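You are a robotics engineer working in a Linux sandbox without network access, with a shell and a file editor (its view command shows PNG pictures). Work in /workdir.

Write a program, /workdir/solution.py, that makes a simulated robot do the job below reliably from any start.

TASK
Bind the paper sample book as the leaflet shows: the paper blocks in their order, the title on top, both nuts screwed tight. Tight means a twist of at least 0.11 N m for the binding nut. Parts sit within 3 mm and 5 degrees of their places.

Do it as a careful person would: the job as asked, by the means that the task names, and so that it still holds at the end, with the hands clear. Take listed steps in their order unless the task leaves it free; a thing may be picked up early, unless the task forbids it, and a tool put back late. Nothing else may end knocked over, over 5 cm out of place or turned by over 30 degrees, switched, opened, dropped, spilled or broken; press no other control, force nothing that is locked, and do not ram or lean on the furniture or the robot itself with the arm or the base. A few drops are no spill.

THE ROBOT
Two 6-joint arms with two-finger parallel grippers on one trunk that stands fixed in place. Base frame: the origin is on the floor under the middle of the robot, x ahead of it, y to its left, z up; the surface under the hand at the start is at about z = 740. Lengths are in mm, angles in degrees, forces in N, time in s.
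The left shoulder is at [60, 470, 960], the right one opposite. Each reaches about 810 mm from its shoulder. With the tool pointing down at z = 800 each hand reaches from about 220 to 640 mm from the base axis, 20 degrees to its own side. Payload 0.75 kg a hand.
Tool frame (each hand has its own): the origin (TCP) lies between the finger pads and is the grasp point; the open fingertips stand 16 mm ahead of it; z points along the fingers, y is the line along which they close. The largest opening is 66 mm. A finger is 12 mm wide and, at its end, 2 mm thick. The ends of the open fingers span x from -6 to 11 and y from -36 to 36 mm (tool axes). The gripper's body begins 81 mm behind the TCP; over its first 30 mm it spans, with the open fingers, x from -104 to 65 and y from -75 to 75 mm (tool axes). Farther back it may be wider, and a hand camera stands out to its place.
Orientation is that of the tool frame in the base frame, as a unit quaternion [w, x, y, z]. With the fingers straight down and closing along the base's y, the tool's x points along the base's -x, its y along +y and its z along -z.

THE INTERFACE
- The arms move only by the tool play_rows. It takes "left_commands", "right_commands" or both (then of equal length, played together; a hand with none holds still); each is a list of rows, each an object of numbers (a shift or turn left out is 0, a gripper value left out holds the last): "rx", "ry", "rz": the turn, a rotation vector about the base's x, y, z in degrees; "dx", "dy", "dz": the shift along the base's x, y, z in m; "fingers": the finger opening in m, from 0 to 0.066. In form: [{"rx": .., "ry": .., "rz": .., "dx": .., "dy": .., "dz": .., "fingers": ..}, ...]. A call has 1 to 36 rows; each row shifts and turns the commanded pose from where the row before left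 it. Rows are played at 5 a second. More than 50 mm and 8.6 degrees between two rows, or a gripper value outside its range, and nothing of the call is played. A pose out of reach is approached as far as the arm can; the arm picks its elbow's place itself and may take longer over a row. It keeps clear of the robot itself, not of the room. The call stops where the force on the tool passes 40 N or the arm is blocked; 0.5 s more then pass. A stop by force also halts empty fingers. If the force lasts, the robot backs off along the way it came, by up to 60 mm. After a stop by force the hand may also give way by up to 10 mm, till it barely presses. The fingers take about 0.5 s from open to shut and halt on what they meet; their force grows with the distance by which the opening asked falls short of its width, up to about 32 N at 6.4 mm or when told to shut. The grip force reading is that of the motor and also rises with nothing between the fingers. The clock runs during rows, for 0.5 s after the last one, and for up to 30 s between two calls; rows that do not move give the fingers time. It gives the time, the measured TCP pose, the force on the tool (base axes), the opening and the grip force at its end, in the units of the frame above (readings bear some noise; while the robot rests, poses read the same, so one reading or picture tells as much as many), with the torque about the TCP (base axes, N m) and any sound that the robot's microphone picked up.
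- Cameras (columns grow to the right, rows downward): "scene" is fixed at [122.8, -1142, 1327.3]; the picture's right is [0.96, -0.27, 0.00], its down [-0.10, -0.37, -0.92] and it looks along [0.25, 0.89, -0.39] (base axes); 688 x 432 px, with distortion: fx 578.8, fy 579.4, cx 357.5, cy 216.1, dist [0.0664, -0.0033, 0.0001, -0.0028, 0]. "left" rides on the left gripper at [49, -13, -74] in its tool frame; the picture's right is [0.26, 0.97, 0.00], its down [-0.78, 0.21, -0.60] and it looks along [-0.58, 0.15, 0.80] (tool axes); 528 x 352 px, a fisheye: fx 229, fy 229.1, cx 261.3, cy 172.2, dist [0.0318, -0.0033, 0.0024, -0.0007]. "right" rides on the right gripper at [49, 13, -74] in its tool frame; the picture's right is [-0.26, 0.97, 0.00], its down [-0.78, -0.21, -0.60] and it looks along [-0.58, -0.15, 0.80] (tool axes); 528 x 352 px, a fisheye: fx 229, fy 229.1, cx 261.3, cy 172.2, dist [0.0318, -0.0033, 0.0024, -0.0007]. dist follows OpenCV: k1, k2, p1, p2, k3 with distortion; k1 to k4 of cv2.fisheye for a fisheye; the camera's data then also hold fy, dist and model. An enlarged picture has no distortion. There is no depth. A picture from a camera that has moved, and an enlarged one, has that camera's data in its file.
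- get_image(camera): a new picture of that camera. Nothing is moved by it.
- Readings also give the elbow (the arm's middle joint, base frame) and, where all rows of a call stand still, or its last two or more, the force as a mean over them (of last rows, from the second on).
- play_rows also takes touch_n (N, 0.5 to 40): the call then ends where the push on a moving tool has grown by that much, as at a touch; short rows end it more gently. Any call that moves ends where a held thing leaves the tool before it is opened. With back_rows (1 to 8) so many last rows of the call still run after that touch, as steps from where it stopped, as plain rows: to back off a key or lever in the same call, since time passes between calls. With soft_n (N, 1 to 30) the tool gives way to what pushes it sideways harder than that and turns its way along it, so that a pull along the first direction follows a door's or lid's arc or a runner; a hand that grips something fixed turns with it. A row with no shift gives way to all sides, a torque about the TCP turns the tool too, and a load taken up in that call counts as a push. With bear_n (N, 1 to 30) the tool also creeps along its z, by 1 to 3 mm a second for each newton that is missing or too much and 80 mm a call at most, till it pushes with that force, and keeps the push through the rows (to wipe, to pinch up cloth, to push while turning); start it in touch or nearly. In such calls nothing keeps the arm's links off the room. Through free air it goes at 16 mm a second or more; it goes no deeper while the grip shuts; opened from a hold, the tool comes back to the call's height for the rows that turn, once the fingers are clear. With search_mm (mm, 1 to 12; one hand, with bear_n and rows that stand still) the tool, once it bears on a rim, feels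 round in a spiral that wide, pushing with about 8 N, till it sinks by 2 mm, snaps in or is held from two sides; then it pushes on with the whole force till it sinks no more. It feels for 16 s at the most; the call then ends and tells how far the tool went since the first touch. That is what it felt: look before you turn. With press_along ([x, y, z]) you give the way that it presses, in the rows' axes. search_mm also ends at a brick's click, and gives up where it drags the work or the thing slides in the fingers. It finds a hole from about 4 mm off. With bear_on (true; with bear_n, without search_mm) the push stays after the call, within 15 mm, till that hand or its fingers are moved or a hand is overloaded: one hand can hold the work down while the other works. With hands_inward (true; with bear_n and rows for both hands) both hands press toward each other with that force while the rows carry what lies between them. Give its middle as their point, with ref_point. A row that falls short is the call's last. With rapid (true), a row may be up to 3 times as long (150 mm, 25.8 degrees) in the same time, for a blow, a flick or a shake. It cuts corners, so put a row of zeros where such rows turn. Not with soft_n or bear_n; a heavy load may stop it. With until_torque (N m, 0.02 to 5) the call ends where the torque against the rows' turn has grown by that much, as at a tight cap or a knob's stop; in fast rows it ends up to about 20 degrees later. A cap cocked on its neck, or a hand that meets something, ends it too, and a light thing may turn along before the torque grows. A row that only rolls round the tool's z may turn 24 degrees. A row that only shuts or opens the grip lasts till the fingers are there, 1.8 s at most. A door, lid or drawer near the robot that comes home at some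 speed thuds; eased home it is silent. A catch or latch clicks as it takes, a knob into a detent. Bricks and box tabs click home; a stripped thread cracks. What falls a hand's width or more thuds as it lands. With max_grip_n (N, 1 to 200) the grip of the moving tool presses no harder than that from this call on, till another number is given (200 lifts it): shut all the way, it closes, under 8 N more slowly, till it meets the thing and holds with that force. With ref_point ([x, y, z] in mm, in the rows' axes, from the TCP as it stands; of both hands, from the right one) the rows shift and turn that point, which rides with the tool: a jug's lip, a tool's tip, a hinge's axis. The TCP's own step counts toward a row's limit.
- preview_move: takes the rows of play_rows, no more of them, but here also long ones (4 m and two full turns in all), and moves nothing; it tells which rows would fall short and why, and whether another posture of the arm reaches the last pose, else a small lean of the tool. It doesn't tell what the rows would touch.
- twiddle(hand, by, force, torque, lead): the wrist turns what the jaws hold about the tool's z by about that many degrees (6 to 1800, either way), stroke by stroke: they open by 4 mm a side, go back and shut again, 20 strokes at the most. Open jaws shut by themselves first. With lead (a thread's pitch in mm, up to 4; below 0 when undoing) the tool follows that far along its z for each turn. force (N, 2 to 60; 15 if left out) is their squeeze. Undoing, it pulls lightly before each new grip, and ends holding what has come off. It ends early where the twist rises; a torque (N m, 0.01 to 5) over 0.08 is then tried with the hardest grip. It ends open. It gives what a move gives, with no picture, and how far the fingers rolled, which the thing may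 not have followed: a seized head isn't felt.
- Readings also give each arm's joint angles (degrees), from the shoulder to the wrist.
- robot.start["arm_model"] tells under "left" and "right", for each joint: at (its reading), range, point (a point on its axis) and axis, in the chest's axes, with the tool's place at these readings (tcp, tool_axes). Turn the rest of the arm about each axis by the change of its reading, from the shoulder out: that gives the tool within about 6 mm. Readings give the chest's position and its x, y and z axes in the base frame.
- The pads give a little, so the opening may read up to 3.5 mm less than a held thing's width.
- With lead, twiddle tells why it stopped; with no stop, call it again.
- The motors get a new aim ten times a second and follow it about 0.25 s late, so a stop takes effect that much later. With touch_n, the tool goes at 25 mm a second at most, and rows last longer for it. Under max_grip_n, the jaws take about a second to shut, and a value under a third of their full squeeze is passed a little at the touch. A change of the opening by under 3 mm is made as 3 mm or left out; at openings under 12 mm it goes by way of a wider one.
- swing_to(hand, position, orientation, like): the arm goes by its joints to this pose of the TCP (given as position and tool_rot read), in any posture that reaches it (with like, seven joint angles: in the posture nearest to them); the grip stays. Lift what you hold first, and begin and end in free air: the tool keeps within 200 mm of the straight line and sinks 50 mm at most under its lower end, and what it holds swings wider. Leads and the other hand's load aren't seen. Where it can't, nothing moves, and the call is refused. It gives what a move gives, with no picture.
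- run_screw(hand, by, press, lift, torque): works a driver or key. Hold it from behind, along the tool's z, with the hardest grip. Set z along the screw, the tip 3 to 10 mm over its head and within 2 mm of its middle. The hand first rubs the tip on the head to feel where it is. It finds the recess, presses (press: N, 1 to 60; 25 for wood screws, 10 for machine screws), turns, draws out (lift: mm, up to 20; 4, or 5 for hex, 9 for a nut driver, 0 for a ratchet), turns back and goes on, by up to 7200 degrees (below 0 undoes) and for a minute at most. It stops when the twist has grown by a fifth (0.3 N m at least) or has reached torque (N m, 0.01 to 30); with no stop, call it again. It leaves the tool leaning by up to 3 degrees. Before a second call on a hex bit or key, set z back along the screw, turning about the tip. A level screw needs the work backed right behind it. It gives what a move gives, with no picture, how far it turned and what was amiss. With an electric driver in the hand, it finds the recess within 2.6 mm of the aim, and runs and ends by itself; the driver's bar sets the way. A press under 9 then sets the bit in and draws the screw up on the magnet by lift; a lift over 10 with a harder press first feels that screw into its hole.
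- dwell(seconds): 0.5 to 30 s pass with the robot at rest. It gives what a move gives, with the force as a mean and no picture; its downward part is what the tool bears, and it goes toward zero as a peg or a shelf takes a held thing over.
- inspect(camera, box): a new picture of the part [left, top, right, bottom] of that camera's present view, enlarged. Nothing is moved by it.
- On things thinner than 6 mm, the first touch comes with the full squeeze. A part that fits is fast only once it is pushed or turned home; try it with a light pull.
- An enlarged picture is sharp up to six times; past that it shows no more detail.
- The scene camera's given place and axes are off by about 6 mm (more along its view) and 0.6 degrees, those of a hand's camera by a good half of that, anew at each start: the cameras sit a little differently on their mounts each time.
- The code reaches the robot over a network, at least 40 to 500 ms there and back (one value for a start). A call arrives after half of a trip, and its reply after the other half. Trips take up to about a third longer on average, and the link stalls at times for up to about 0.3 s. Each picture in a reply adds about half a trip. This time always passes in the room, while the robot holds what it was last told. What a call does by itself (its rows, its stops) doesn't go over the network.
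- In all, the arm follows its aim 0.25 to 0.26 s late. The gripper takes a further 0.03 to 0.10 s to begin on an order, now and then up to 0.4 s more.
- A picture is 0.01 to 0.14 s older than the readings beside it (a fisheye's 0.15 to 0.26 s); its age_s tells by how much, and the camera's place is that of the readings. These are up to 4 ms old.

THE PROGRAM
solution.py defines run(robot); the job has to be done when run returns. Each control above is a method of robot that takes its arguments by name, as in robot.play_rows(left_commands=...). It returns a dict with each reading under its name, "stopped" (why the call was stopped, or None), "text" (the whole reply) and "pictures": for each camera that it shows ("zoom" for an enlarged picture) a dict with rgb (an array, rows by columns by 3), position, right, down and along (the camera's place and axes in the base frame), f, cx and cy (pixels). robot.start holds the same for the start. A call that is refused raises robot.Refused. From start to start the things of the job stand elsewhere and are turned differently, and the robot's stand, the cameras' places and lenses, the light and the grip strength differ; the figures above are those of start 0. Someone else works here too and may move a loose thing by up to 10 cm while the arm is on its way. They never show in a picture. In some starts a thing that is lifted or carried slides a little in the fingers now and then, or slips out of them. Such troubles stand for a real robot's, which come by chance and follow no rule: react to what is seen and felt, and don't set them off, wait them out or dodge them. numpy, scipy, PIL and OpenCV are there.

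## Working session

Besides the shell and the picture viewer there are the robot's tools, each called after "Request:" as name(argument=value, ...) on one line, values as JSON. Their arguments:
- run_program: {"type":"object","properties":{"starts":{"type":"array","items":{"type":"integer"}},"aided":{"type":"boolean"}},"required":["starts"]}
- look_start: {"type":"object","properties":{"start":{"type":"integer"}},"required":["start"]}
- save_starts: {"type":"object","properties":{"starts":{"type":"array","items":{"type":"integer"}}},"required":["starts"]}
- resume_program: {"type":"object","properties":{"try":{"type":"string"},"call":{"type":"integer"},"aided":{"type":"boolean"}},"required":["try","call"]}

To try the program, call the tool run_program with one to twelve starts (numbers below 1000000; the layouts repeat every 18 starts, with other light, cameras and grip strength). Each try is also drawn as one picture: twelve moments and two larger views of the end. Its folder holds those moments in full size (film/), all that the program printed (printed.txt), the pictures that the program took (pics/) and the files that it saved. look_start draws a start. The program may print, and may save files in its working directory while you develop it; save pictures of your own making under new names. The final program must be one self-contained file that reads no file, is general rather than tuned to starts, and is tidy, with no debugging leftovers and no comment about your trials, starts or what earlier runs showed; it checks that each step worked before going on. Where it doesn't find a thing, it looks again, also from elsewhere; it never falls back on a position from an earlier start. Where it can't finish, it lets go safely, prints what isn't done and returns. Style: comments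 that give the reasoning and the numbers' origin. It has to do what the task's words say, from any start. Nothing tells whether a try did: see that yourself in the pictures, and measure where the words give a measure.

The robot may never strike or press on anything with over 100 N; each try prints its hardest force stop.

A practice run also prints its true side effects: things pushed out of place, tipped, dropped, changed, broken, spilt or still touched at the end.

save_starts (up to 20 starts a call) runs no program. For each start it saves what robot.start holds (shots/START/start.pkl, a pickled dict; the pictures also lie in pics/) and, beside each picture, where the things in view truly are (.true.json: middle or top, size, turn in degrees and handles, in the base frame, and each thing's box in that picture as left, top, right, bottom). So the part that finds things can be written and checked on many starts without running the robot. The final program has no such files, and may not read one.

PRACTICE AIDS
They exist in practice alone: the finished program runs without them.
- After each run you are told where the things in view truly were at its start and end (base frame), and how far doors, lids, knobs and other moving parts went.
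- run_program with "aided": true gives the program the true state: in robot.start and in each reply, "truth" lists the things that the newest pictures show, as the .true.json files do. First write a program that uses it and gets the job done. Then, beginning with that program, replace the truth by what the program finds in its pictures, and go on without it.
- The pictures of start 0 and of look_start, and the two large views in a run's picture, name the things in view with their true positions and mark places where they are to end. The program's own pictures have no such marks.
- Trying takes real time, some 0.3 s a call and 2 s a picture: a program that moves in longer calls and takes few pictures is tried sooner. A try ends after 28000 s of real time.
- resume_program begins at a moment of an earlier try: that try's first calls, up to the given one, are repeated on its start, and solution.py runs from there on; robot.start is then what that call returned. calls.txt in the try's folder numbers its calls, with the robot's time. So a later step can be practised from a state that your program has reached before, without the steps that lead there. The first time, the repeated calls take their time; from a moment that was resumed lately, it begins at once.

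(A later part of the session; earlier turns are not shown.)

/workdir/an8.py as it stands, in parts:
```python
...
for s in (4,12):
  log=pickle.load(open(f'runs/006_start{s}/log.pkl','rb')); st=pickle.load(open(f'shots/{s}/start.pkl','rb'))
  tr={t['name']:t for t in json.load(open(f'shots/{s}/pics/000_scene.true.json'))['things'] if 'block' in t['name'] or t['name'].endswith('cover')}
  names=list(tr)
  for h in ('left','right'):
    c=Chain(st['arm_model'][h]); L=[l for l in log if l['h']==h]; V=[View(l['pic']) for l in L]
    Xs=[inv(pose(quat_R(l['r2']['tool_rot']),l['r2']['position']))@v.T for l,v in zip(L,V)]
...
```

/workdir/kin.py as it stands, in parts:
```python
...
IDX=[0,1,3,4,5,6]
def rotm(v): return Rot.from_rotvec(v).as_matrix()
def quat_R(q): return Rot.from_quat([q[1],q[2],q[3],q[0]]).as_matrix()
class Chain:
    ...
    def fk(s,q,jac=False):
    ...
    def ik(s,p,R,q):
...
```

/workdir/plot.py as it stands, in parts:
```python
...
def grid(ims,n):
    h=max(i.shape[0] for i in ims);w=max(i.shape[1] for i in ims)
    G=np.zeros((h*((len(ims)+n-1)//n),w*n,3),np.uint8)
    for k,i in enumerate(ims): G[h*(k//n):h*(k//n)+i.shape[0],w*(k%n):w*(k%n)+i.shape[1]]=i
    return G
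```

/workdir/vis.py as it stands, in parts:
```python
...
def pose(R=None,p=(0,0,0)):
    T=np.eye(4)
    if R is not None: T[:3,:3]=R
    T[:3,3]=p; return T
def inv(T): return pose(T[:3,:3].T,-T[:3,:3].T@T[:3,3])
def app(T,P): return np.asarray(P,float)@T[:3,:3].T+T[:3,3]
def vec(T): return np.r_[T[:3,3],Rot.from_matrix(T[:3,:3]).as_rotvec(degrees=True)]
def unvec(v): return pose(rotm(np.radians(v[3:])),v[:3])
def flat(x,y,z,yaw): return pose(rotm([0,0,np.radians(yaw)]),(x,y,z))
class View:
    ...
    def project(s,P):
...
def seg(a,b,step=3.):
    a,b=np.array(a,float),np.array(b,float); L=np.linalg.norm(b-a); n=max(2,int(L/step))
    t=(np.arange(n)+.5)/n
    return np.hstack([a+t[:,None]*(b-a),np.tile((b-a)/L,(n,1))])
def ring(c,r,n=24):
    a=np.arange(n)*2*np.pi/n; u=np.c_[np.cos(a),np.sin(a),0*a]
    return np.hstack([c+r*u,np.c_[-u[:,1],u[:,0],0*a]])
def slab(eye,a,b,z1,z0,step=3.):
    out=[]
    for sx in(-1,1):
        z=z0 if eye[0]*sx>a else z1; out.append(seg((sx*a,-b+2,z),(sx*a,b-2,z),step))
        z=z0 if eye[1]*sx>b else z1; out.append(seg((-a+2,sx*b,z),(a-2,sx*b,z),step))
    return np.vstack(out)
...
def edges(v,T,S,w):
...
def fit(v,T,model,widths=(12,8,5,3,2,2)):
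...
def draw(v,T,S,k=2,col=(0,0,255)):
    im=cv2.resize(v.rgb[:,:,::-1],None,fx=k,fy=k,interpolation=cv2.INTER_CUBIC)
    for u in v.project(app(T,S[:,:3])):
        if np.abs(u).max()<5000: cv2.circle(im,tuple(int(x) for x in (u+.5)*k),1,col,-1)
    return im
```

```bash
cd /workdir
cat > solution.py <<'E'
import numpy as np, sys, pickle, json
sys.path.insert(0,'/workdir')
from kin import *
def run(robot):
    log=[]
    th={t['name']:t for t in robot.start['truth']}
    def rec(h,r,tag,box):
        log.append(dict(h=h,tag=tag,r2={k[len(h)+1:]:v for k,v in r.items() if k.startswith(h+'_')},pic=robot.inspect(camera=h,box=box)['pictures']['zoom']))
    for h,sg,n in (('left',1,'white paper block'),('right',-1,'blue paper block')):
        R=rotm([0,0,sg*np.pi/2])@rotm([0,np.pi,0]); p=np.array([*th[n]['centre'][:2],845.])
        q4=Rot.from_matrix(R).as_quat()
        r=robot.swing_to(hand=h,position=list(p),orientation=[q4[3],*q4[:3]])
        print(r[h+'_joint angles'])
    for k in range(7):
        if k: robot.play_rows(left_commands=[dict(rz=-8)]*5,right_commands=[dict(rz=8)]*5)
        r=robot.dwell(seconds=0.5)
        for h in('left','right'): rec(h,r,'roll',[130,0,400,250])
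    robot.play_rows(left_commands=[dict(rz=8,dz=0.002,dy=-0.004)]*24,right_commands=[dict(rz=-8,dz=0.002,dy=0.004)]*24)
    for w in (0.066,0.045,0.02,0.0):
        robot.play_rows(left_commands=[dict(fingers=w)]*4,right_commands=[dict(fingers=w)]*4)
        r=robot.dwell(seconds=0.5)
        for h in('left','right'): rec(h,r,'fing',[150,70,380,270])
        print(r['left_grip_width'],r['right_grip_width'],r['left_gripper_force'])
    pickle.dump(log,open('log.pkl','wb'))
E
```

```text
(no output)
```

Request:
run_program(starts=[4,12], aided=true)

```text
start 4: the program ran to its end; ended at 42 s after 46 calls; force stops 0; side effects: none; picture: runs/007_start4/film.png
truly, at the start (base frame, mm): back cover middle [412.0, 30.0, 768.0], turned -102.0 degrees; blue paper block middle [399.0, -279.0, 760.0], turned -90.0 degrees; green paper block middle [305.0, 299.0, 760.0], turned -84.0 degrees; yellow paper block middle [494.0, 320.0, 760.0], turned -87.0 degrees; pink paper block middle [304.0, -281.0, 760.0], turned -90.0 degrees; white paper block middle [399.0, 309.0, 760.0], turned -84.0 degrees; front cover middle [494.0, -277.0, 757.0], turned -92.0 degrees; binding nut middle [479.0, 193.0, 753.0], turned 4.0 degrees; binding nut middle [330.0, -154.0, 753.0], turned 28.0 degrees; cover board middle [389.0, -269.0, 748.0], turned -89.0 degrees; paper board middle [390.0, 298.0, 748.0], turned -84.0 degrees; sample book leaflet middle [701.0, -46.0, 873.0], turned -82.0 degrees
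truly, at the end (base frame, mm): back cover middle [412.0, 30.0, 768.0], turned -102.0 degrees; blue paper block middle [399.0, -279.0, 760.0], turned -90.0 degrees; green paper block middle [305.0, 299.0, 760.0], turned -84.0 degrees; yellow paper block middle [494.0, 320.0, 760.0], turned -87.0 degrees; pink paper block middle [304.0, -281.0, 760.0], turned -90.0 degrees; white paper block middle [399.0, 309.0, 760.0], turned -84.0 degrees; front cover middle [494.0, -277.0, 757.0], turned -92.0 degrees; binding nut middle [479.0, 193.0, 753.0], turned 4.0 degrees; binding nut middle [330.0, -154.0, 753.0], turned 28.0 degrees; paper board middle [390.0, 298.0, 748.0], turned -84.0 degrees; cover board middle [389.0, -269.0, 748.0], turned -89.0 degrees; sample book leaflet middle [701.0, -46.0, 873.0], turned -82.0 degrees
[25.5, 17.6, 0.0, 112.3, 0.0, 51.5, 115.0]
[29.5, 18.3, 0.0, 109.1, 0.1, 52.8, 118.9]
65.9 65.9 0.1
44.9 44.9 0.0
19.9 19.9 0.1
0.0 0.0 25.2

start 12: the program ran to its end; ended at 41 s after 46 calls; force stops 0; side effects: none; picture: runs/007_start12/film.png
truly, at the start (base frame, mm): back cover middle [423.0, 13.0, 768.0], turned -50.0 degrees; blue paper block middle [394.0, -319.0, 760.0], turned -95.0 degrees; green paper block middle [310.0, 309.0, 760.0], turned -91.0 degrees; yellow paper block middle [500.0, 309.0, 760.0], turned -93.0 degrees; pink paper block middle [299.0, -313.0, 760.0], turned -95.0 degrees; white paper block middle [405.0, 309.0, 760.0], turned -90.0 degrees; front cover middle [489.0, -326.0, 757.0], turned -97.0 degrees; binding nut middle [332.0, 406.0, 753.0], turned 110.0 degrees; binding nut middle [491.0, -196.0, 753.0], turned 131.0 degrees; cover board middle [385.0, -309.0,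 748.0], turned -94.0 degrees; paper board middle [394.0, 299.0, 748.0], turned -90.0 degrees
truly, at the end (base frame, mm): back cover middle [423.0, 13.0, 768.0], turned -50.0 degrees; blue paper block middle [394.0, -319.0, 760.0], turned -95.0 degrees; green paper block middle [310.0, 309.0, 760.0], turned -91.0 degrees; yellow paper block middle [500.0, 309.0, 760.0], turned -93.0 degrees; pink paper block middle [299.0, -313.0, 760.0], turned -95.0 degrees; white paper block middle [405.0, 309.0, 760.0], turned -90.0 degrees; front cover middle [489.0, -326.0, 757.0], turned -97.0 degrees; binding nut middle [332.0, 406.0, 753.0], turned 110.0 degrees; binding nut middle [491.0, -196.0, 753.0], turned 131.0 degrees; paper board middle [394.0, 299.0, 748.0], turned -90.0 degrees; cover board middle [385.0, -309.0, 748.0], turned -94.0 degrees; sample book leaflet middle [687.0, 125.0, 873.0], turned -97.0 degrees
[25.2, 18.5, 0.0, 111.2, -0.1, 52.0, 115.0]
[24.5, 15.1, 0.0, 114.4, 0.1, 50.9, 114.0]
65.9 65.9 0.1
45.0 45.0 0.1
19.9 19.9 0.0
0.0 0.0 25.9
```

```bash
cd /workdir; python3 - <<'E'
import pickle
from plot import *
log=pickle.load(open('runs/007_start4/log.pkl','rb'))
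L=[l for l in log if l['tag']=='fing']
print({k:v for k,v in L[0]['pic'].items() if k!='rgb'})
g=lambda im:(255*(im/255.)**.6).astype(np.uint8)[:,:,::-1]
cv2.imwrite('view/a.png',grid([g(L[i]['pic']['rgb']) for i in (0,4,6,1,5,7)],3))
E
```

```text
{'position': array([368.3, 175.1, 960.3]), 'right': array([-0.8363,  0.5482,  0.0116]), 'down': array([0.4463, 0.6681, 0.5954]), 'along': array([ 0.3186,  0.5031, -0.8033]), 'f': 452.3, 'cx': 253.7, 'cy': 269.5, 'age_s': 0.2}
```

View /workdir/view/a.png

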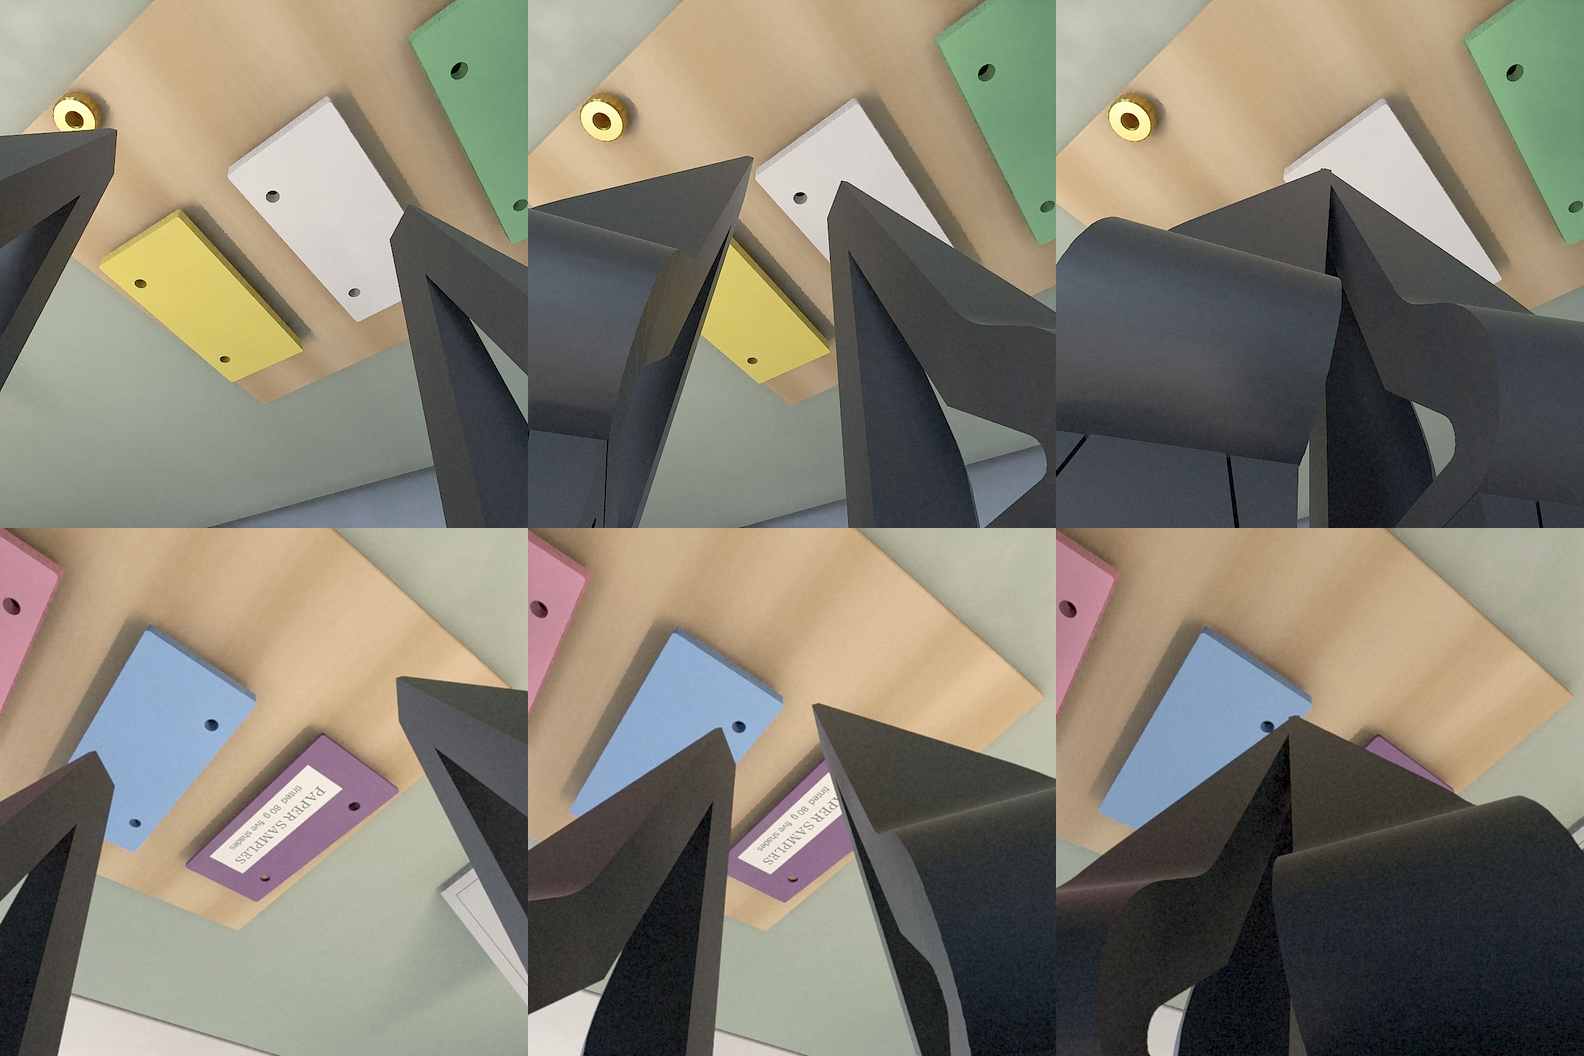

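```bash
cd /workdir; cat > an9.py <<'E'
import pickle,json,sys
from kin import Chain,IDX,quat_R
from plot import *
from vis import *
from scipy.optimize import least_squares
np.set_printoptions(precision=2,suppress=True,linewidth=200)
OBS=pickle.load(open('obs.pkl','rb'))
def blk(eye,r=3.6,a=62.5,b=29): return np.vstack([slab(eye,a,b,8,0)]+[ring(np.array([s*40,18,8]),r,20) for s in(-1,1)])
M={}
for s in (4,12):
  log=pickle.load(open(f'runs/007_start{s}/log.pkl','rb')); st=pickle.load(open(f'shots/{s}/start.pkl','rb'))
  tr={t['name']:t for t in json.load(open(f'shots/{s}/pics/000_scene.true.json'))['things']}
  for h,n in (('left','white paper block'),('right','blue paper block')):
    O=OBS[s,h]; X=O['X']; x=O['x']; c=Chain(st['arm_model'][h]); t=tr[n]
    W=flat(*t['centre'][:2],756,t['yaw']); obs=[]
    for l in log:
        if l['h']!=h or l['tag']!='roll': continue
        v=View(l['pic']); T=v.T@inv(X); q=c.ik(T[:3,3],T[:3,:3],np.array(l['r2']['joint angles'])[IDX])
        C=pose(*c.fk(q+x[:6])[::-1])@X@unvec(x[6:12])
        T,r,ok,S=fit(v,inv(C)@W,blk,(16,12,8,6,4,3,2)); sc=(abs(r)<.8).sum()/len(S)
        if sc>.55: obs.append((q,T,v))
    def res(y,full=False):
        r=np.array([vec(inv(W@unvec(y[6:]))@pose(*c.fk(q+x[:6])[::-1])@X@unvec(np.r_[0,0,0,y[3:6]])@pose(None,X[:3,:3].T@y[:3])@T) for q,T,v in obs])
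        return r if full else np.r_[(r/[.2,.2,.3,.3,.2,.1]).ravel(),y[2]-(X[:3,:3]@x[6:9])[2],y[3:6]/.4]
    sol=least_squares(res,np.zeros(12),loss='soft_l1')
    print(s,h,len(obs),'roll mount',sol.x[:6],'cal mount',X[:3,:3]@x[6:9],x[9:12],'res',res(sol.x,True).std(0))
    M[s,h]=X@unvec(np.r_[0,0,0,sol.x[3:6]])@pose(None,X[:3,:3].T@sol.x[:3])
    # hole radius and outline
    E=[]
    for q,T,v in obs:
        eye=inv(T)[:3,3]; E.append((v,T,eye)+edges(v,T,blk(eye),2))
    f=lambda g:np.concatenate([((v.project(app(T@unvec(g[3+6*i:9+6*i]),blk(e,*g[:3])[:,:3] if 0 else np.vstack([slab(e,62.5,29,8,0)[:,:3]*[g[1]/62.5,g[2]/29,1],blk(e,g[0])[-40:,:3]])))-m)*n).sum(1)[ok] for i,(v,T,e,m,n,ok) in enumerate(E)])
    print('   hole r, a, b',least_squares(f,np.r_[3.6,62.5,29,np.zeros(6*len(E))],loss='cauchy',f_scale=.3).x[:3])
pickle.dump(M,open('mounts.pkl','wb'))
log=pickle.load(open(f'runs/007_start4/log.pkl','rb')); L=[l for l in log if l['tag']=='fing' and l['h']=='left']
v=View(L[0]['pic']); C=M[4,'left']
def hit(uv,y):
    d=C[:3,:3]@np.r_[(np.array(uv)-v.c)/v.f,1]; return C[:3,3]+d*(y-C[1,3])/d[1]
for uv,y in (((117,130),-33),((113,172),-33),((0,387),-33),((411,207),33),((391,240),33),((443,527),33)): print(hit(uv,y))
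E
time python3 an9.py
```

```text
4 left 7 roll mount [-0.24 -0.58 -3.2  -0.38 -0.3  -0.19] cal mount [-0.81 -1.36 -3.21] [-0.28 -0.09 -0.13] res [0.17 0.39 0.33 1.56 0.07 0.02]
   hole r, a, b [ 3.34 62.36 28.92]
4 right 7 roll mount [ 0.64  1.92  3.14  0.07 -0.07 -0.05] cal mount [0.67 1.81 3.13] [ 0.19 -0.1  -0.15] res [0.07 0.12 0.23 0.36 0.12 0.02]
   hole r, a, b [ 3.17 62.54 29.09]
12 left 7 roll mount [-3.63 -3.65  4.24  0.    0.21  0.15] cal mount [-3.99 -3.73  4.22] [-0.01  0.24  0.15] res [0.13 0.25 0.32 1.   0.09 0.06]
   hole r, a, b [ 3.25 62.36 28.93]
12 right 7 roll mount [-3.13 -4.39  5.78  0.09 -0.14 -0.14] cal mount [-3.1  -5.6   5.77] [0.38 0.06 0.18] res [0.07 0.08 0.35 1.13 0.31 0.06]
   hole r, a, b [ 2.81 62.56 29.19]
[  8.91 -33.    15.64]
[ -0.62 -33.    15.15]
[ -4.52 -33.   -40.22]
[ 9.3 33.  13. ]
[-0.56 33.   13.99]
[-14.5   33.   -45.27]
real	0m7.820s
user	0m11.911s
sys	0m0.230s
```

```bash
cd /workdir; cat > an10.py <<'E'
import pickle,json,sys
from kin import Chain,IDX,quat_R
from plot import *
from vis import *
import vis
from scipy.optimize import least_squares
np.set_printoptions(precision=2,suppress=True,linewidth=200)
OBS=pickle.load(open('obs.pkl','rb'))
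def blk(eye,r=3.5,a=62.5,b=29): return np.vstack([slab(eye,a,b,8,0)]+[ring(np.array([s*40,18,8]),r,20) for s in(-1,1)])
for s in (4,12):
  log=pickle.load(open(f'runs/007_start{s}/log.pkl','rb')); st=pickle.load(open(f'shots/{s}/start.pkl','rb'))
  tr={t['name']:t for t in json.load(open(f'shots/{s}/pics/000_scene.true.json'))['things']}
  for h,n in (('left','white paper block'),('right','blue paper block')):
    O=OBS[s,h]; X=O['X']; x=O['x']; c=Chain(st['arm_model'][h]); t=tr[n]
    W=flat(*t['centre'][:2],756,t['yaw']); obs=[]
    for l in log:
        if l['h']!=h or l['tag']!='roll': continue
        v=View(l['pic']); T=v.T@inv(X); q=c.ik(T[:3,3],T[:3,:3],np.array(l['r2']['joint angles'])[IDX])
        C=pose(*c.fk(q+x[:6])[::-1])@X@unvec(x[6:12])
        T,r,ok,S=fit(v,inv(C)@W,blk,(16,12,8,6,4,3,2)); obs.append((q,T,v,C))
    for gam in (0,1,2.2):
        E=[]
        for q,T,v,C in obs:
            if gam: v._f=((v.rgb.astype(np.float32)/255)**gam)*3
            T=fit(v,T,blk,(3,2,2))[0]
            eye=inv(T)[:3,3]; E.append((v,T,eye)+edges(v,T,blk(eye),2))
            if gam==1 and h=='left': print('    ',q[5].round(),vec(inv(W)@C@T))
        f=lambda g:np.concatenate([((v.project(app(T@unvec(g[3+6*i:9+6*i]),np.vstack([slab(e,62.5,29,8,0)[:,:3]*[g[1]/62.5,g[2]/29,1],blk(e,g[0])[-40:,:3]])))-m)*n).sum(1)[ok] for i,(v,T,e,m,n,ok) in enumerate(E)])
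        print(s,h,gam,'hole r, a, b',least_squares(f,np.r_[3.6,62.5,29,np.zeros(6*len(E))],loss='cauchy',f_scale=.3).x[:3])
E
time python3 an10.py
```

```text
4 left 0 hole r, a, b [ 3.34 62.36 28.92]
     115.0 [-2.12 -1.31 -0.33 -0.28 -0.18 -0.09]
     75.0 [-2.13 -1.44 -0.18 -0.29 -0.17 -0.09]
     35.0 [-1.79 -0.58 -0.92 -3.85  0.04 -0.04]
     -4.0 [-2.27 -0.74 -1.06 -3.51  0.01 -0.06]
     -45.0 [-1.91 -1.93 -0.01 -0.15 -0.03 -0.11]
     -85.0 [-2.09 -1.92 -0.23 -0.04 -0.14 -0.09]
     -124.0 [-2.36 -1.91 -0.27  0.08 -0.38 -0.05]
4 left 1 hole r, a, b [ 3.36 62.35 28.89]
4 left 2.2 hole r, a, b [ 3.39 62.35 28.88]
4 right 0 hole r, a, b [ 3.17 62.54 29.08]
4 right 1 hole r, a, b [ 3.28 62.51 28.99]
4 right 2.2 hole r, a, b [ 3.39 62.45 28.91]
12 left 0 hole r, a, b [ 3.25 62.36 28.93]
     115.0 [-1.2  -2.29 -1.98 -0.13  0.1   0.17]
     75.0 [-1.19 -2.04 -2.33 -0.18  0.08  0.19]
     35.0 [-1.23 -1.65 -2.73 -1.98  0.47  0.31]
     -5.0 [-0.92 -1.23 -3.16 -3.04  0.05  0.2 ]
     -45.0 [-0.74 -2.23 -2.32 -0.36 -0.08  0.13]
     -85.0 [-0.65 -2.4  -2.34 -0.19  0.09  0.18]
     -125.0 [-0.85 -2.57 -2.09 -0.41  0.13  0.22]
12 left 1 hole r, a, b [ 3.33 62.36 28.91]
12 left 2.2 hole r, a, b [ 3.4  62.36 28.89]
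12 right 0 hole r, a, b [ 2.8  62.56 29.19]
12 right 1 hole r, a, b [ 3.12 62.53 29.06]
12 right 2.2 hole r, a, b [ 3.36 62.48 28.94]
real	0m14.571s
user	0m25.913s
sys	0m0.135s
```

```bash
cd /workdir
cat > solution.py <<'E'
import numpy as np, sys, pickle, json
sys.path.insert(0,'/workdir')
from kin import *
from vis import pose,inv,vec
class Arm:
    def __init__(s,robot,h):
        s.robot=robot; s.h=h; s.c=Chain(robot.start['arm_model'][h]); s.take(robot.start)
    def take(s,r):
        s.r=r; h=s.h; q=np.array(r[h+'_joint angles'])[IDX]
        p,R,J=s.c.fk(q,True)
        e=np.r_[np.array(r[h+'_position'])-p,Rot.from_matrix(quat_R(r[h+'_tool_rot'])@R.T).as_rotvec(degrees=True)]
        w=1/np.array([.08,.08,.08,.04,.04,.04])
        s.q=q+np.linalg.lstsq(np.vstack([J*w[:,None],np.eye(6)/.04]),np.r_[e*w,np.zeros(6)],rcond=None)[0]
    def send(s,qc,n=1,extra=0):
        rows=[]; p0,R0=s.c.fk(s.qc)
        for i in range(n):
            p,R=s.c.fk(s.qc+(qc-s.qc)*(i+1)/n); d=(p-p0)/1000; w=Rot.from_matrix(R@R0.T).as_rotvec(degrees=True); p0,R0=p,R
            rows.append(dict(dx=d[0],dy=d[1],dz=d[2],rx=w[0],ry=w[1],rz=w[2]))
        s.qc=qc.copy(); s.take(s.robot.play_rows(**{s.h+'_commands':rows+[{}]*extra}))
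    def lags(s):
        p,R=s.c.fk(s.q); reach=np.hypot(*(p-100*R[:,2]-s.c.pt[0])[:2])
        return np.array([-.13,.3,0,-.2,-.22,-.2]),np.array([.1,reach*.0038,.95,.2,.2,.17])
def run(robot):
    log=[]; rng=np.random.default_rng(0)
    a=Arm(robot,'left')
    R=rotm([-.2,0,0])@rotm([0,0,np.pi/2])@rotm([0,np.pi,0]); p=np.array([370.,20,860])
    q4=Rot.from_matrix(R).as_quat()
    a.take(robot.swing_to(hand='left',position=list(p),orientation=[q4[3],*q4[:3]])); a.qc=a.c.ik(p,R,a.q)
    for trial in range(8):
        pt=p+np.r_[rng.uniform(-10,10,2),-25]
        qt=a.c.ik(pt+[-30,0,30],R,a.q); up,dn=a.lags(); a.send(qt-np.where(qt>a.q,up,dn),4)
        qt=a.c.ik(pt,R,a.q); a.send(qt-np.where(qt>a.q,up,dn),5,1)
        def err():
            pp,RR,J=a.c.fk(a.q,True); return np.r_[pt-pp,Rot.from_matrix(R@RR.T).as_rotvec(degrees=True)],J
        mid=(up+dn)/2; half=(dn-up)/2
        for it in range(8):
            e,J=err(); log.append(dict(trial=trial,it=it,e=e,q=a.q.copy(),qc=a.qc.copy()))
            dq=np.zeros(6); dq[3:]=np.linalg.solve(J[[0,1,5]][:,3:],e[[0,1,5]])
            qc=a.qc.copy()
            if it==0: qc[1:3]=(a.q-mid)[1:3]; qc[0]=(a.q-mid)[0]
            for j in (3,4,5):
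                if abs(dq[j])>.08:
                    if trial%2==0: qc[j]=a.q[j]+dq[j]-(up[j] if dq[j]>0 else dn[j])
                    else: qc[j]+=dq[j]
            log[-1]['dq']=dq
            a.send(qc,1,1)
        e,J=err(); log.append(dict(trial=trial,it=8,e=e,q=a.q.copy(),qc=a.qc.copy(),dq=np.zeros(6)))
        qc=a.qc.copy(); qc[1]=a.q[1]+.4-up[1]; a.send(qc,2,1)
        e,J=err(); log.append(dict(trial=trial,it=9,e=e,q=a.q.copy(),qc=a.qc.copy(),dq=np.zeros(6)))
    pickle.dump(log,open('log.pkl','wb'))
E
cat > an11.py <<'E'
import pickle,glob,numpy as np
np.set_printoptions(precision=2,suppress=True,linewidth=200,floatmode='fixed')
log=pickle.load(open(sorted(glob.glob('runs/*/log.pkl'))[-1],'rb'))
for t in range(8):
    L=[l for l in log if l['trial']==t]
    print(t,' '.join('%.1f'%np.hypot(*l['e'][:2]) for l in L),'| z',' '.join('%.1f'%l['e'][2] for l in L))
for t in (0,1,2):
    L=[l for l in log if l['trial']==t]
    for a,b in zip(L,L[1:]): print(t,'want',a['dq'][3:],'dqc',b['qc']-a['qc'],'got',b['q']-a['q'],'lag',(b['q']-b['qc'])[3:])
E
```

```text
(no output)
```

Request:
run_program(starts=[4])

```text
start 4: the program ran to its end; ended at 104 s after 89 calls; force stops 0; side effects: none; picture: runs/008_start4/film.png
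truly, at the start (base frame, mm): back cover middle [412.0, 30.0, 768.0], turned -102.0 degrees; blue paper block middle [399.0, -279.0, 760.0], turned -90.0 degrees; green paper block middle [305.0, 299.0, 760.0], turned -84.0 degrees; yellow paper block middle [494.0, 320.0, 760.0], turned -87.0 degrees; pink paper block middle [304.0, -281.0, 760.0], turned -90.0 degrees; white paper block middle [399.0, 309.0, 760.0], turned -84.0 degrees; front cover middle [494.0, -277.0, 757.0], turned -92.0 degrees; binding nut middle [479.0, 193.0, 753.0], turned 4.0 degrees; binding nut middle [330.0, -154.0, 753.0], turned 28.0 degrees; cover board middle [389.0, -269.0, 748.0], turned -89.0 degrees; paper board middle [390.0, 298.0, 748.0], turned -84.0 degrees; sample book leaflet middle [701.0, -46.0, 873.0], turned -82.0 degrees
truly, at the end (base frame, mm): back cover middle [412.0, 30.0, 768.0], turned -102.0 degrees; blue paper block middle [399.0, -279.0, 760.0], turned -90.0 degrees; green paper block middle [305.0, 299.0, 760.0], turned -84.0 degrees; yellow paper block middle [494.0, 320.0, 760.0], turned -87.0 degrees; pink paper block middle [304.0, -281.0, 760.0], turned -90.0 degrees; white paper block middle [399.0, 309.0, 760.0], turned -84.0 degrees; front cover middle [494.0, -277.0, 757.0], turned -92.0 degrees; binding nut middle [479.0, 193.0, 753.0], turned 4.0 degrees; binding nut middle [330.0, -154.0, 753.0], turned 28.0 degrees; cover board middle [389.0, -269.0, 748.0], turned -89.0 degrees; paper board middle [390.0, 298.0, 748.0], turned -84.0 degrees; sample book leaflet middle [701.0, -46.0, 873.0], turned -82.0 degrees
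```

```bash
cd /workdir; python3 an11.py
```

```text
0 0.5 0.6 0.6 0.6 1.4 0.3 0.3 0.5 0.7 2.8 | z 1.1 1.0 1.0 0.9 1.0 0.7 0.7 0.6 0.6 5.9
1 2.0 0.8 0.6 1.0 0.2 0.7 0.5 0.5 0.5 1.9 | z 0.9 0.7 0.4 0.3 0.4 0.4 0.2 0.1 0.1 4.8
2 1.2 1.4 1.1 1.7 0.2 0.1 0.1 0.1 0.2 1.7 | z 1.0 0.2 0.8 1.0 0.7 0.7 0.6 0.5 0.4 3.6
3 1.9 1.0 0.7 0.5 1.9 1.5 1.0 1.2 0.9 0.8 | z -0.3 0.5 0.6 0.5 0.7 0.5 0.1 0.0 -0.0 3.1
4 1.2 1.3 0.4 0.8 0.3 0.2 0.1 0.2 0.4 0.7 | z 0.3 0.4 0.7 0.5 0.5 0.3 0.2 0.1 -0.1 5.5
5 0.2 0.1 0.2 0.2 0.2 0.3 0.4 0.5 1.1 0.8 | z -1.4 -1.4 -1.4 -1.4 -1.4 -1.4 -1.4 -1.4 -1.9 0.2
6 1.5 0.4 0.3 0.4 0.3 0.3 0.3 0.3 0.3 2.2 | z 0.4 0.1 0.1 -0.0 -0.0 -0.0 -0.0 -0.0 -0.0 5.1
7 0.8 1.0 1.2 1.1 0.1 0.2 0.3 0.4 0.4 1.2 | z -0.4 -2.1 -2.3 -2.3 -2.3 -2.2 -2.1 -2.1 -2.0 3.4
0 want [-0.02  0.13  0.13] dqc [ 0.10 -0.79  0.61  0.00  0.18  0.30] got [-0.00  0.00 -0.02  0.00 -0.00  0.00] lag [-0.11 -0.35 -0.33]
0 want [-0.02  0.16  0.13] dqc [0.00 0.00 0.00 0.00 0.03 0.00] got [0.00 0.00 0.00 0.00 0.00 0.00] lag [-0.11 -0.38 -0.33]
0 want [-0.02  0.16  0.13] dqc [0.00 0.00 0.00 0.00 0.00 0.00] got [ 0.01 -0.00 -0.01  0.00  0.00  0.00] lag [-0.11 -0.38 -0.33]
0 want [-0.04  0.18  0.14] dqc [0.00 0.00 0.00 0.00 0.02 0.02] got [ 0.00 -0.02 -0.01 -0.00  0.60  0.29] lag [-0.11  0.20 -0.05]
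0 want [-0.04 -0.39 -0.14] dqc [ 0.00  0.00  0.00  0.00 -0.39 -0.36] got [ 0.01  0.02 -0.06  0.01 -0.30  0.04] lag [-0.10  0.29  0.35]
0 want [-0.10 -0.01 -0.14] dqc [ 0.00  0.00  0.00 -0.40  0.00  0.04] got [-0.01 -0.00 -0.00 -0.14 -0.02 -0.37] lag [ 0.16  0.27 -0.06]
0 want [0.08 0.02 0.20] dqc [0.00 0.00 0.00 0.45 0.00 0.34] got [ 0.00  0.01 -0.03  0.11 -0.08  0.11] lag [-0.17  0.19 -0.29]
0 want [-0.05  0.14  0.11] dqc [0.00 0.00 0.00 0.00 0.55 0.02] got [-0.00 -0.02  0.01  0.11  0.28  0.29] lag [-0.07 -0.08 -0.01]
0 want [0.00 0.00 0.00] dqc [0.00 1.25 0.00 0.00 0.00 0.00] got [-0.03  0.45  0.17  0.12  0.10 -0.07] lag [ 0.05  0.02 -0.08]
1 want [ 0.61 -0.27 -0.21] dqc [-0.09 -1.01  0.93  0.61 -0.27 -0.21] got [ 0.02  0.02 -0.04  0.30 -0.14 -0.08] lag [-0.42  0.04 -0.05]
1 want [ 0.25 -0.09 -0.09] dqc [ 0.00  0.00  0.00  0.25 -0.09 -0.09] got [ 0.02 -0.01  0.01  0.40 -0.07 -0.10] lag [-0.27  0.06 -0.06]
1 want [-0.20 -0.03  0.05] dqc [ 0.00  0.00  0.00 -0.20  0.00  0.00] got [ 0.00  0.01 -0.02  0.13 -0.01 -0.08] lag [ 0.06  0.05 -0.14]
1 want [-0.34  0.01  0.14] dqc [ 0.00  0.00  0.00 -0.34  0.00  0.14] got [-0.01 -0.02  0.04 -0.26 -0.08 -0.07] lag [ 0.15 -0.03 -0.35]
1 want [-0.06  0.04  0.18] dqc [0.00 0.00 0.00 0.00 0.00 0.18] got [-0.01 -0.04  0.05 -0.06  0.19  0.33] lag [ 0.09  0.16 -0.21]
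1 want [ 0.04 -0.20 -0.17] dqc [ 0.00  0.00  0.00  0.00 -0.20 -0.17] got [-0.03  0.02 -0.04  0.06 -0.29 -0.09] lag [ 0.14  0.07 -0.12]
1 want [ 0.07  0.15 -0.15] dqc [ 0.00  0.00  0.00  0.00  0.15 -0.15] got [-0.01 -0.00 -0.02 -0.01  0.06  0.00] lag [ 0.14 -0.01  0.03]
1 want [ 0.09  0.12 -0.16] dqc [ 0.00  0.00  0.00  0.09  0.12 -0.16] got [0.00 0.00 0.00 0.00 0.00 0.00] lag [ 0.05 -0.14  0.19]
1 want [0.00 0.00 0.00] dqc [0.00 1.24 0.00 0.00 0.00 0.00] got [ 0.01  0.44  0.07 -0.06  0.25 -0.03] lag [-0.02  0.11  0.16]
2 want [ 0.26 -0.28 -0.05] dqc [ 0.04 -0.94  0.82  0.30 -0.48  0.00] got [ 0.00 -0.01 -0.05  0.32 -0.59 -0.10] lag [-0.14 -0.11 -0.15]
2 want [-0.08  0.40  0.08] dqc [ 0.00  0.00  0.00 -0.42  0.50  0.13] got [-0.00  0.02  0.05 -0.28  0.06  0.12] lag [ 0.01 -0.56 -0.16]
2 want [ 0.21  0.25 -0.06] dqc [ 0.00  0.00  0.00  0.42 -0.09  0.00] got [ 0.01 -0.01  0.01  0.18  0.74  0.08] lag [-0.23  0.28 -0.09]
2 want [ 0.01 -0.51 -0.12] dqc [ 0.00  0.00  0.00  0.00 -0.43 -0.38] got [ 0.00  0.02 -0.05  0.01 -0.39 -0.06] lag [-0.23  0.31  0.23]
2 want [-0.02 -0.04 -0.03] dqc [0.00 0.00 0.00 0.00 0.00 0.00] got [-0.01 -0.01  0.02  0.04 -0.04 -0.02] lag [-0.19  0.28  0.21]
2 want [-0.03 -0.02 -0.04] dqc [0.00 0.00 0.00 0.00 0.00 0.00] got [ 0.00 -0.01  0.01  0.00 -0.05 -0.00] lag [-0.19  0.22  0.21]
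2 want [-0.03  0.02 -0.05] dqc [0.00 0.00 0.00 0.00 0.00 0.00] got [-0.00 -0.01 -0.00  0.00  0.01  0.00] lag [-0.19  0.23  0.21]
2 want [-0.03  0.02 -0.05] dqc [0.00 0.00 0.00 0.00 0.00 0.00] got [ 0.01 -0.00 -0.01  0.00  0.00  0.00] lag [-0.19  0.23  0.21]
2 want [0.00 0.00 0.00] dqc [0.00 1.24 0.00 0.00 0.00 0.00] got [-0.02  0.30  0.15  0.01 -0.89 -0.01] lag [-0.18 -0.65  0.20]
```

```bash
cd /workdir
cat > an12.py <<'E'
import pickle
from plot import *
from vis import *
from scipy.optimize import least_squares
np.set_printoptions(precision=3,suppress=True,linewidth=200)
M=pickle.load(open('mounts.pkl','rb'))
def fing(g,w):
    xa,xb,t,ax,ay,bx,by,dy=g; out=[]
    for s in(-1,1):
        y=w/2+dy; m=np.array([1,s,1,1,s,1])
        out+=[seg((xa+1,y,16),(xb-1,y,16),.8)[:8]*m,seg((xa-ax*2,y+ay*2,14),(xa-ax*24,y+ay*24,-8),1.5)[:14]*m,seg((xb+bx*2,y+t+by*2,14),(xb+bx*20,y+t+by*20,-4),1.2)[:14]*m]
    return np.vstack(out)
g=np.array([-.6,9.1,1,.36,.08,.4,.4,0]); D=[]
for s in (4,12):
    for l in pickle.load(open(f'runs/007_start{s}/log.pkl','rb')):
        if l['tag']=='fing' and l['r2']['grip_width']>10:
            v=View(l['pic']); v._f=((v.rgb.astype(np.float32)/255)**2.2)*6; D.append((v,(s,l['h']),l['r2']['grip_width']))
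K=list(M); x=np.r_[g,np.zeros(24)]
def T(x,k): i=K.index(k); return inv(M[k]@unvec(x[8+6*i:14+6*i]))
for w in (16,12,8,6,4,3,2,2):
    E=[edges(v,T(x,k),fing(x[:8],o),w) for v,k,o in D]
    f=lambda x:np.concatenate([((v.project(app(T(x,k),fing(x[:8],o)[:,:3]))-m)*n).sum(1)[ok]/(w/8) for (v,k,o),(m,n,ok) in zip(D,E)])
    from scipy.optimize import least_squares
    def ff(x):
        r=f(x); return np.r_[r/np.sqrt(1+r*r),x[8:]/np.tile([.5,.5,.7,.2,.2,.2],4),x[7]/.3]
    x=least_squares(ff,x,max_nfev=10).x
    print(w,x[:8],np.median(abs(f(x)))*w/8)
for i,k in enumerate(K): print(k,x[8+6*i:14+6*i],vec(inv(T(x,k))))
cv2.imwrite('view/a.png',grid([draw(v,T(x,k),fing(x[:8],o),1) for v,k,o in [D[0],D[4],D[7]]],3))
E
python3 an12.py
```

```text
Still running in the background as job /tmp/bash_jobs.1000/5f756652ad50 (pid 1649).
```

View /workdir/view/a.png

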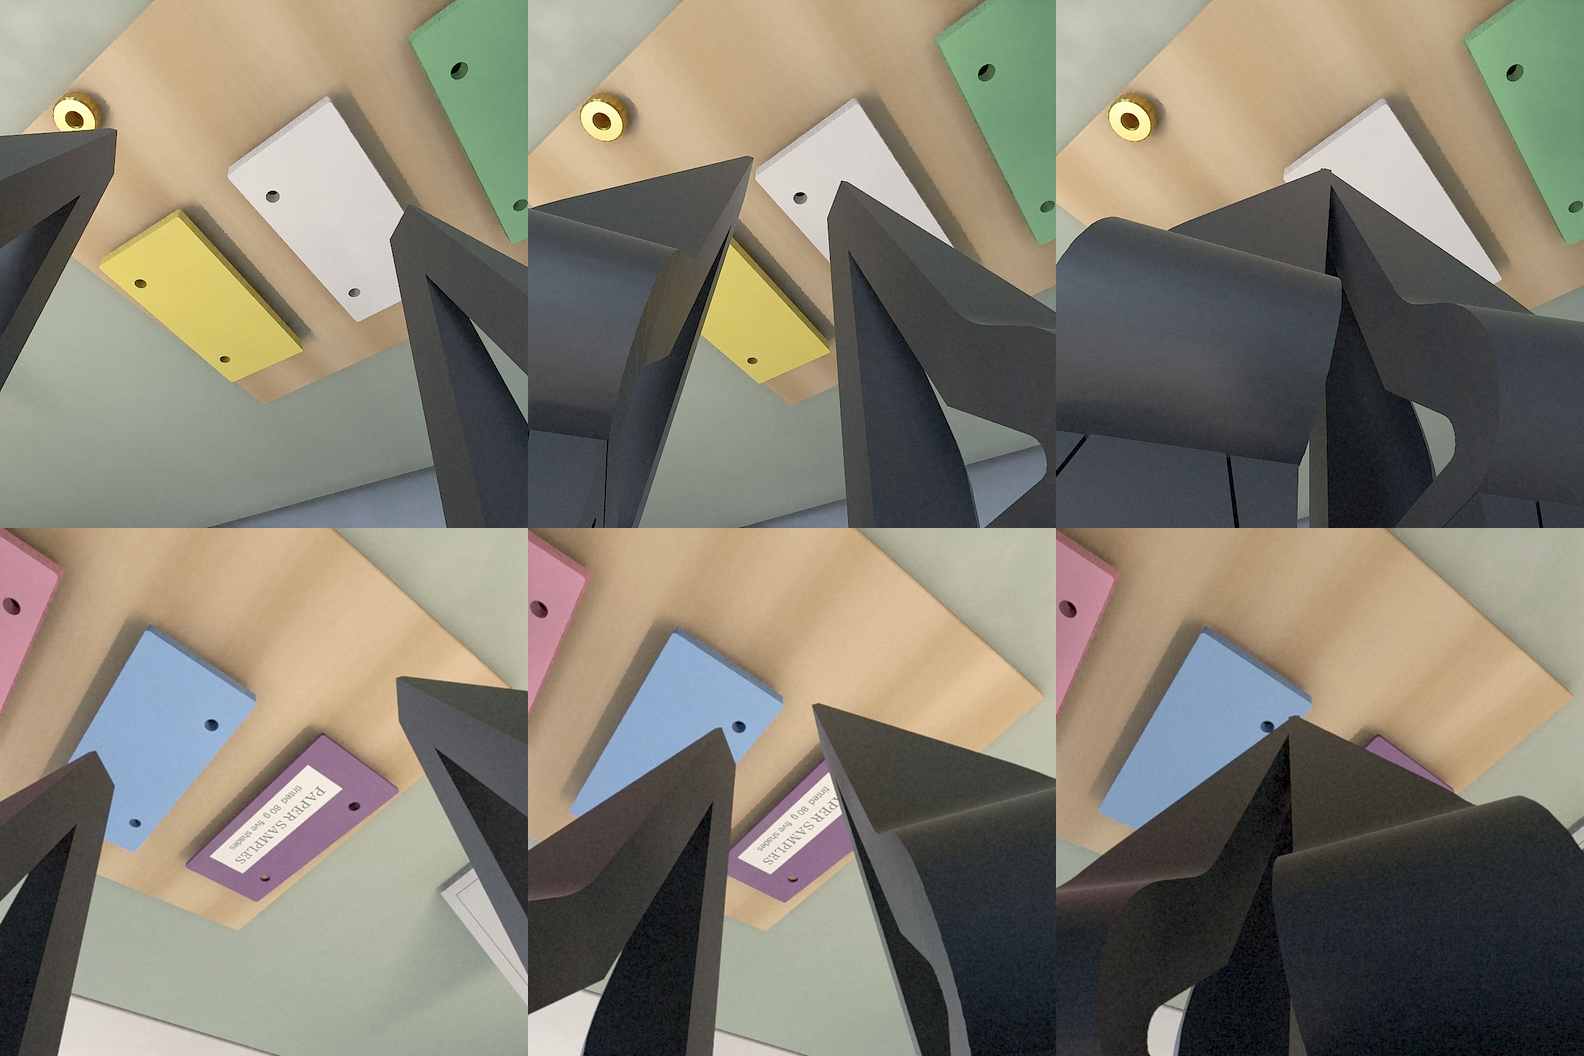

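```bash
cd /workdir; cat /tmp/bash_jobs.1000/5f756652ad50/stdout | head; ps aux --sort=-%cpu | head -4; kill -- -$(cat /tmp/bash_jobs.1000/5f756652ad50/pid); OMP_NUM_THREADS=1 timeout 40 python3 -u -X faulthandler -c "
import faulthandler; faulthandler.dump_traceback_later(30)
exec(open('an12.py').read())" 2>&1 | tail -22
```

```text
USER       PID %CPU %MEM    VSZ   RSS TTY      STAT START   TIME COMMAND
agent     1677 25.0  0.1   7112  4216 ?        R    05:38   0:00 ps aux --sort=-%cpu
root         1  0.3  0.3  64672 12812 ?        S<Ll 04:55   0:08 /process_api --firecracker-init --addr 0.0.0.0:2024 --max-ws-buffer-size 32768 --block-local-connections --log-vsock-port 5002 --control-vsock-port 5001 --listen-vsock-port 2024 --tcp-readiness-only --auth-required
6 [   -1.374   237.891  7268.487     0.356     0.1    -135.947 -3809.828    -0.081] 0.08004891975905022
Timeout (0:00:30)!
Thread 0x00007fba8c10b780 (most recent call first):
  File "/workdir/vis.py", line 39 in seg
  File "<string>", line 11 in fing
  File "<string>", line 22 in <lambda>
  File "<string>", line 25 in ff
  File "<string>", line 26 in <module>
  File "<string>", line 3 in <module>
```

```bash
cd /workdir; export OMP_NUM_THREADS=1; cat > t.py <<'E'
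import pickle
from vis import *
np.set_printoptions(precision=2,suppress=True)
M=pickle.load(open('mounts.pkl','rb'));C=M[4,'left']
log=pickle.load(open(f'runs/007_start4/log.pkl','rb')); L=[l for l in log if l['tag']=='fing' and l['h']=='left']
v=View(L[0]['pic'])
def plane(a,b,s,w):
    d=[C[:3,:3]@np.r_[(np.array(u)-v.c)/v.f,1] for u in(a,b)]; n=np.cross(*d); n/=np.linalg.norm(n)
    o=C[:3,3]*[1,s,1]-[0,w/2,0]; n=n*[1,s,1]; return n,n@o
def line(P):
    for z in(16,-4): print(np.linalg.lstsq(np.array([n[:2] for n,d in P]),np.array([d-n[2]*z for n,d in P]),rcond=None)[:2])
line([plane((108,128),(0,137),-1,66),plane((418,209),(527,277),1,66),plane((746-528,156),(0,208),-1,20),plane((848-528,182),(527,326),1,20)])
line([plane((113,172),(0,387),-1,66),plane((391,240),(443,527),1,66),plane((827-528,219),(848-528,527),1,20)])
E
timeout 60 python3 t.py
```

```text
(array([8.64, 1.51]), array([0.06]))
(array([10.72, 14.01]), array([0.48]))
(array([ 0.6 , -0.47]), array([0.01]))
(array([-7.9 ,  2.04]), array([0.]))
```

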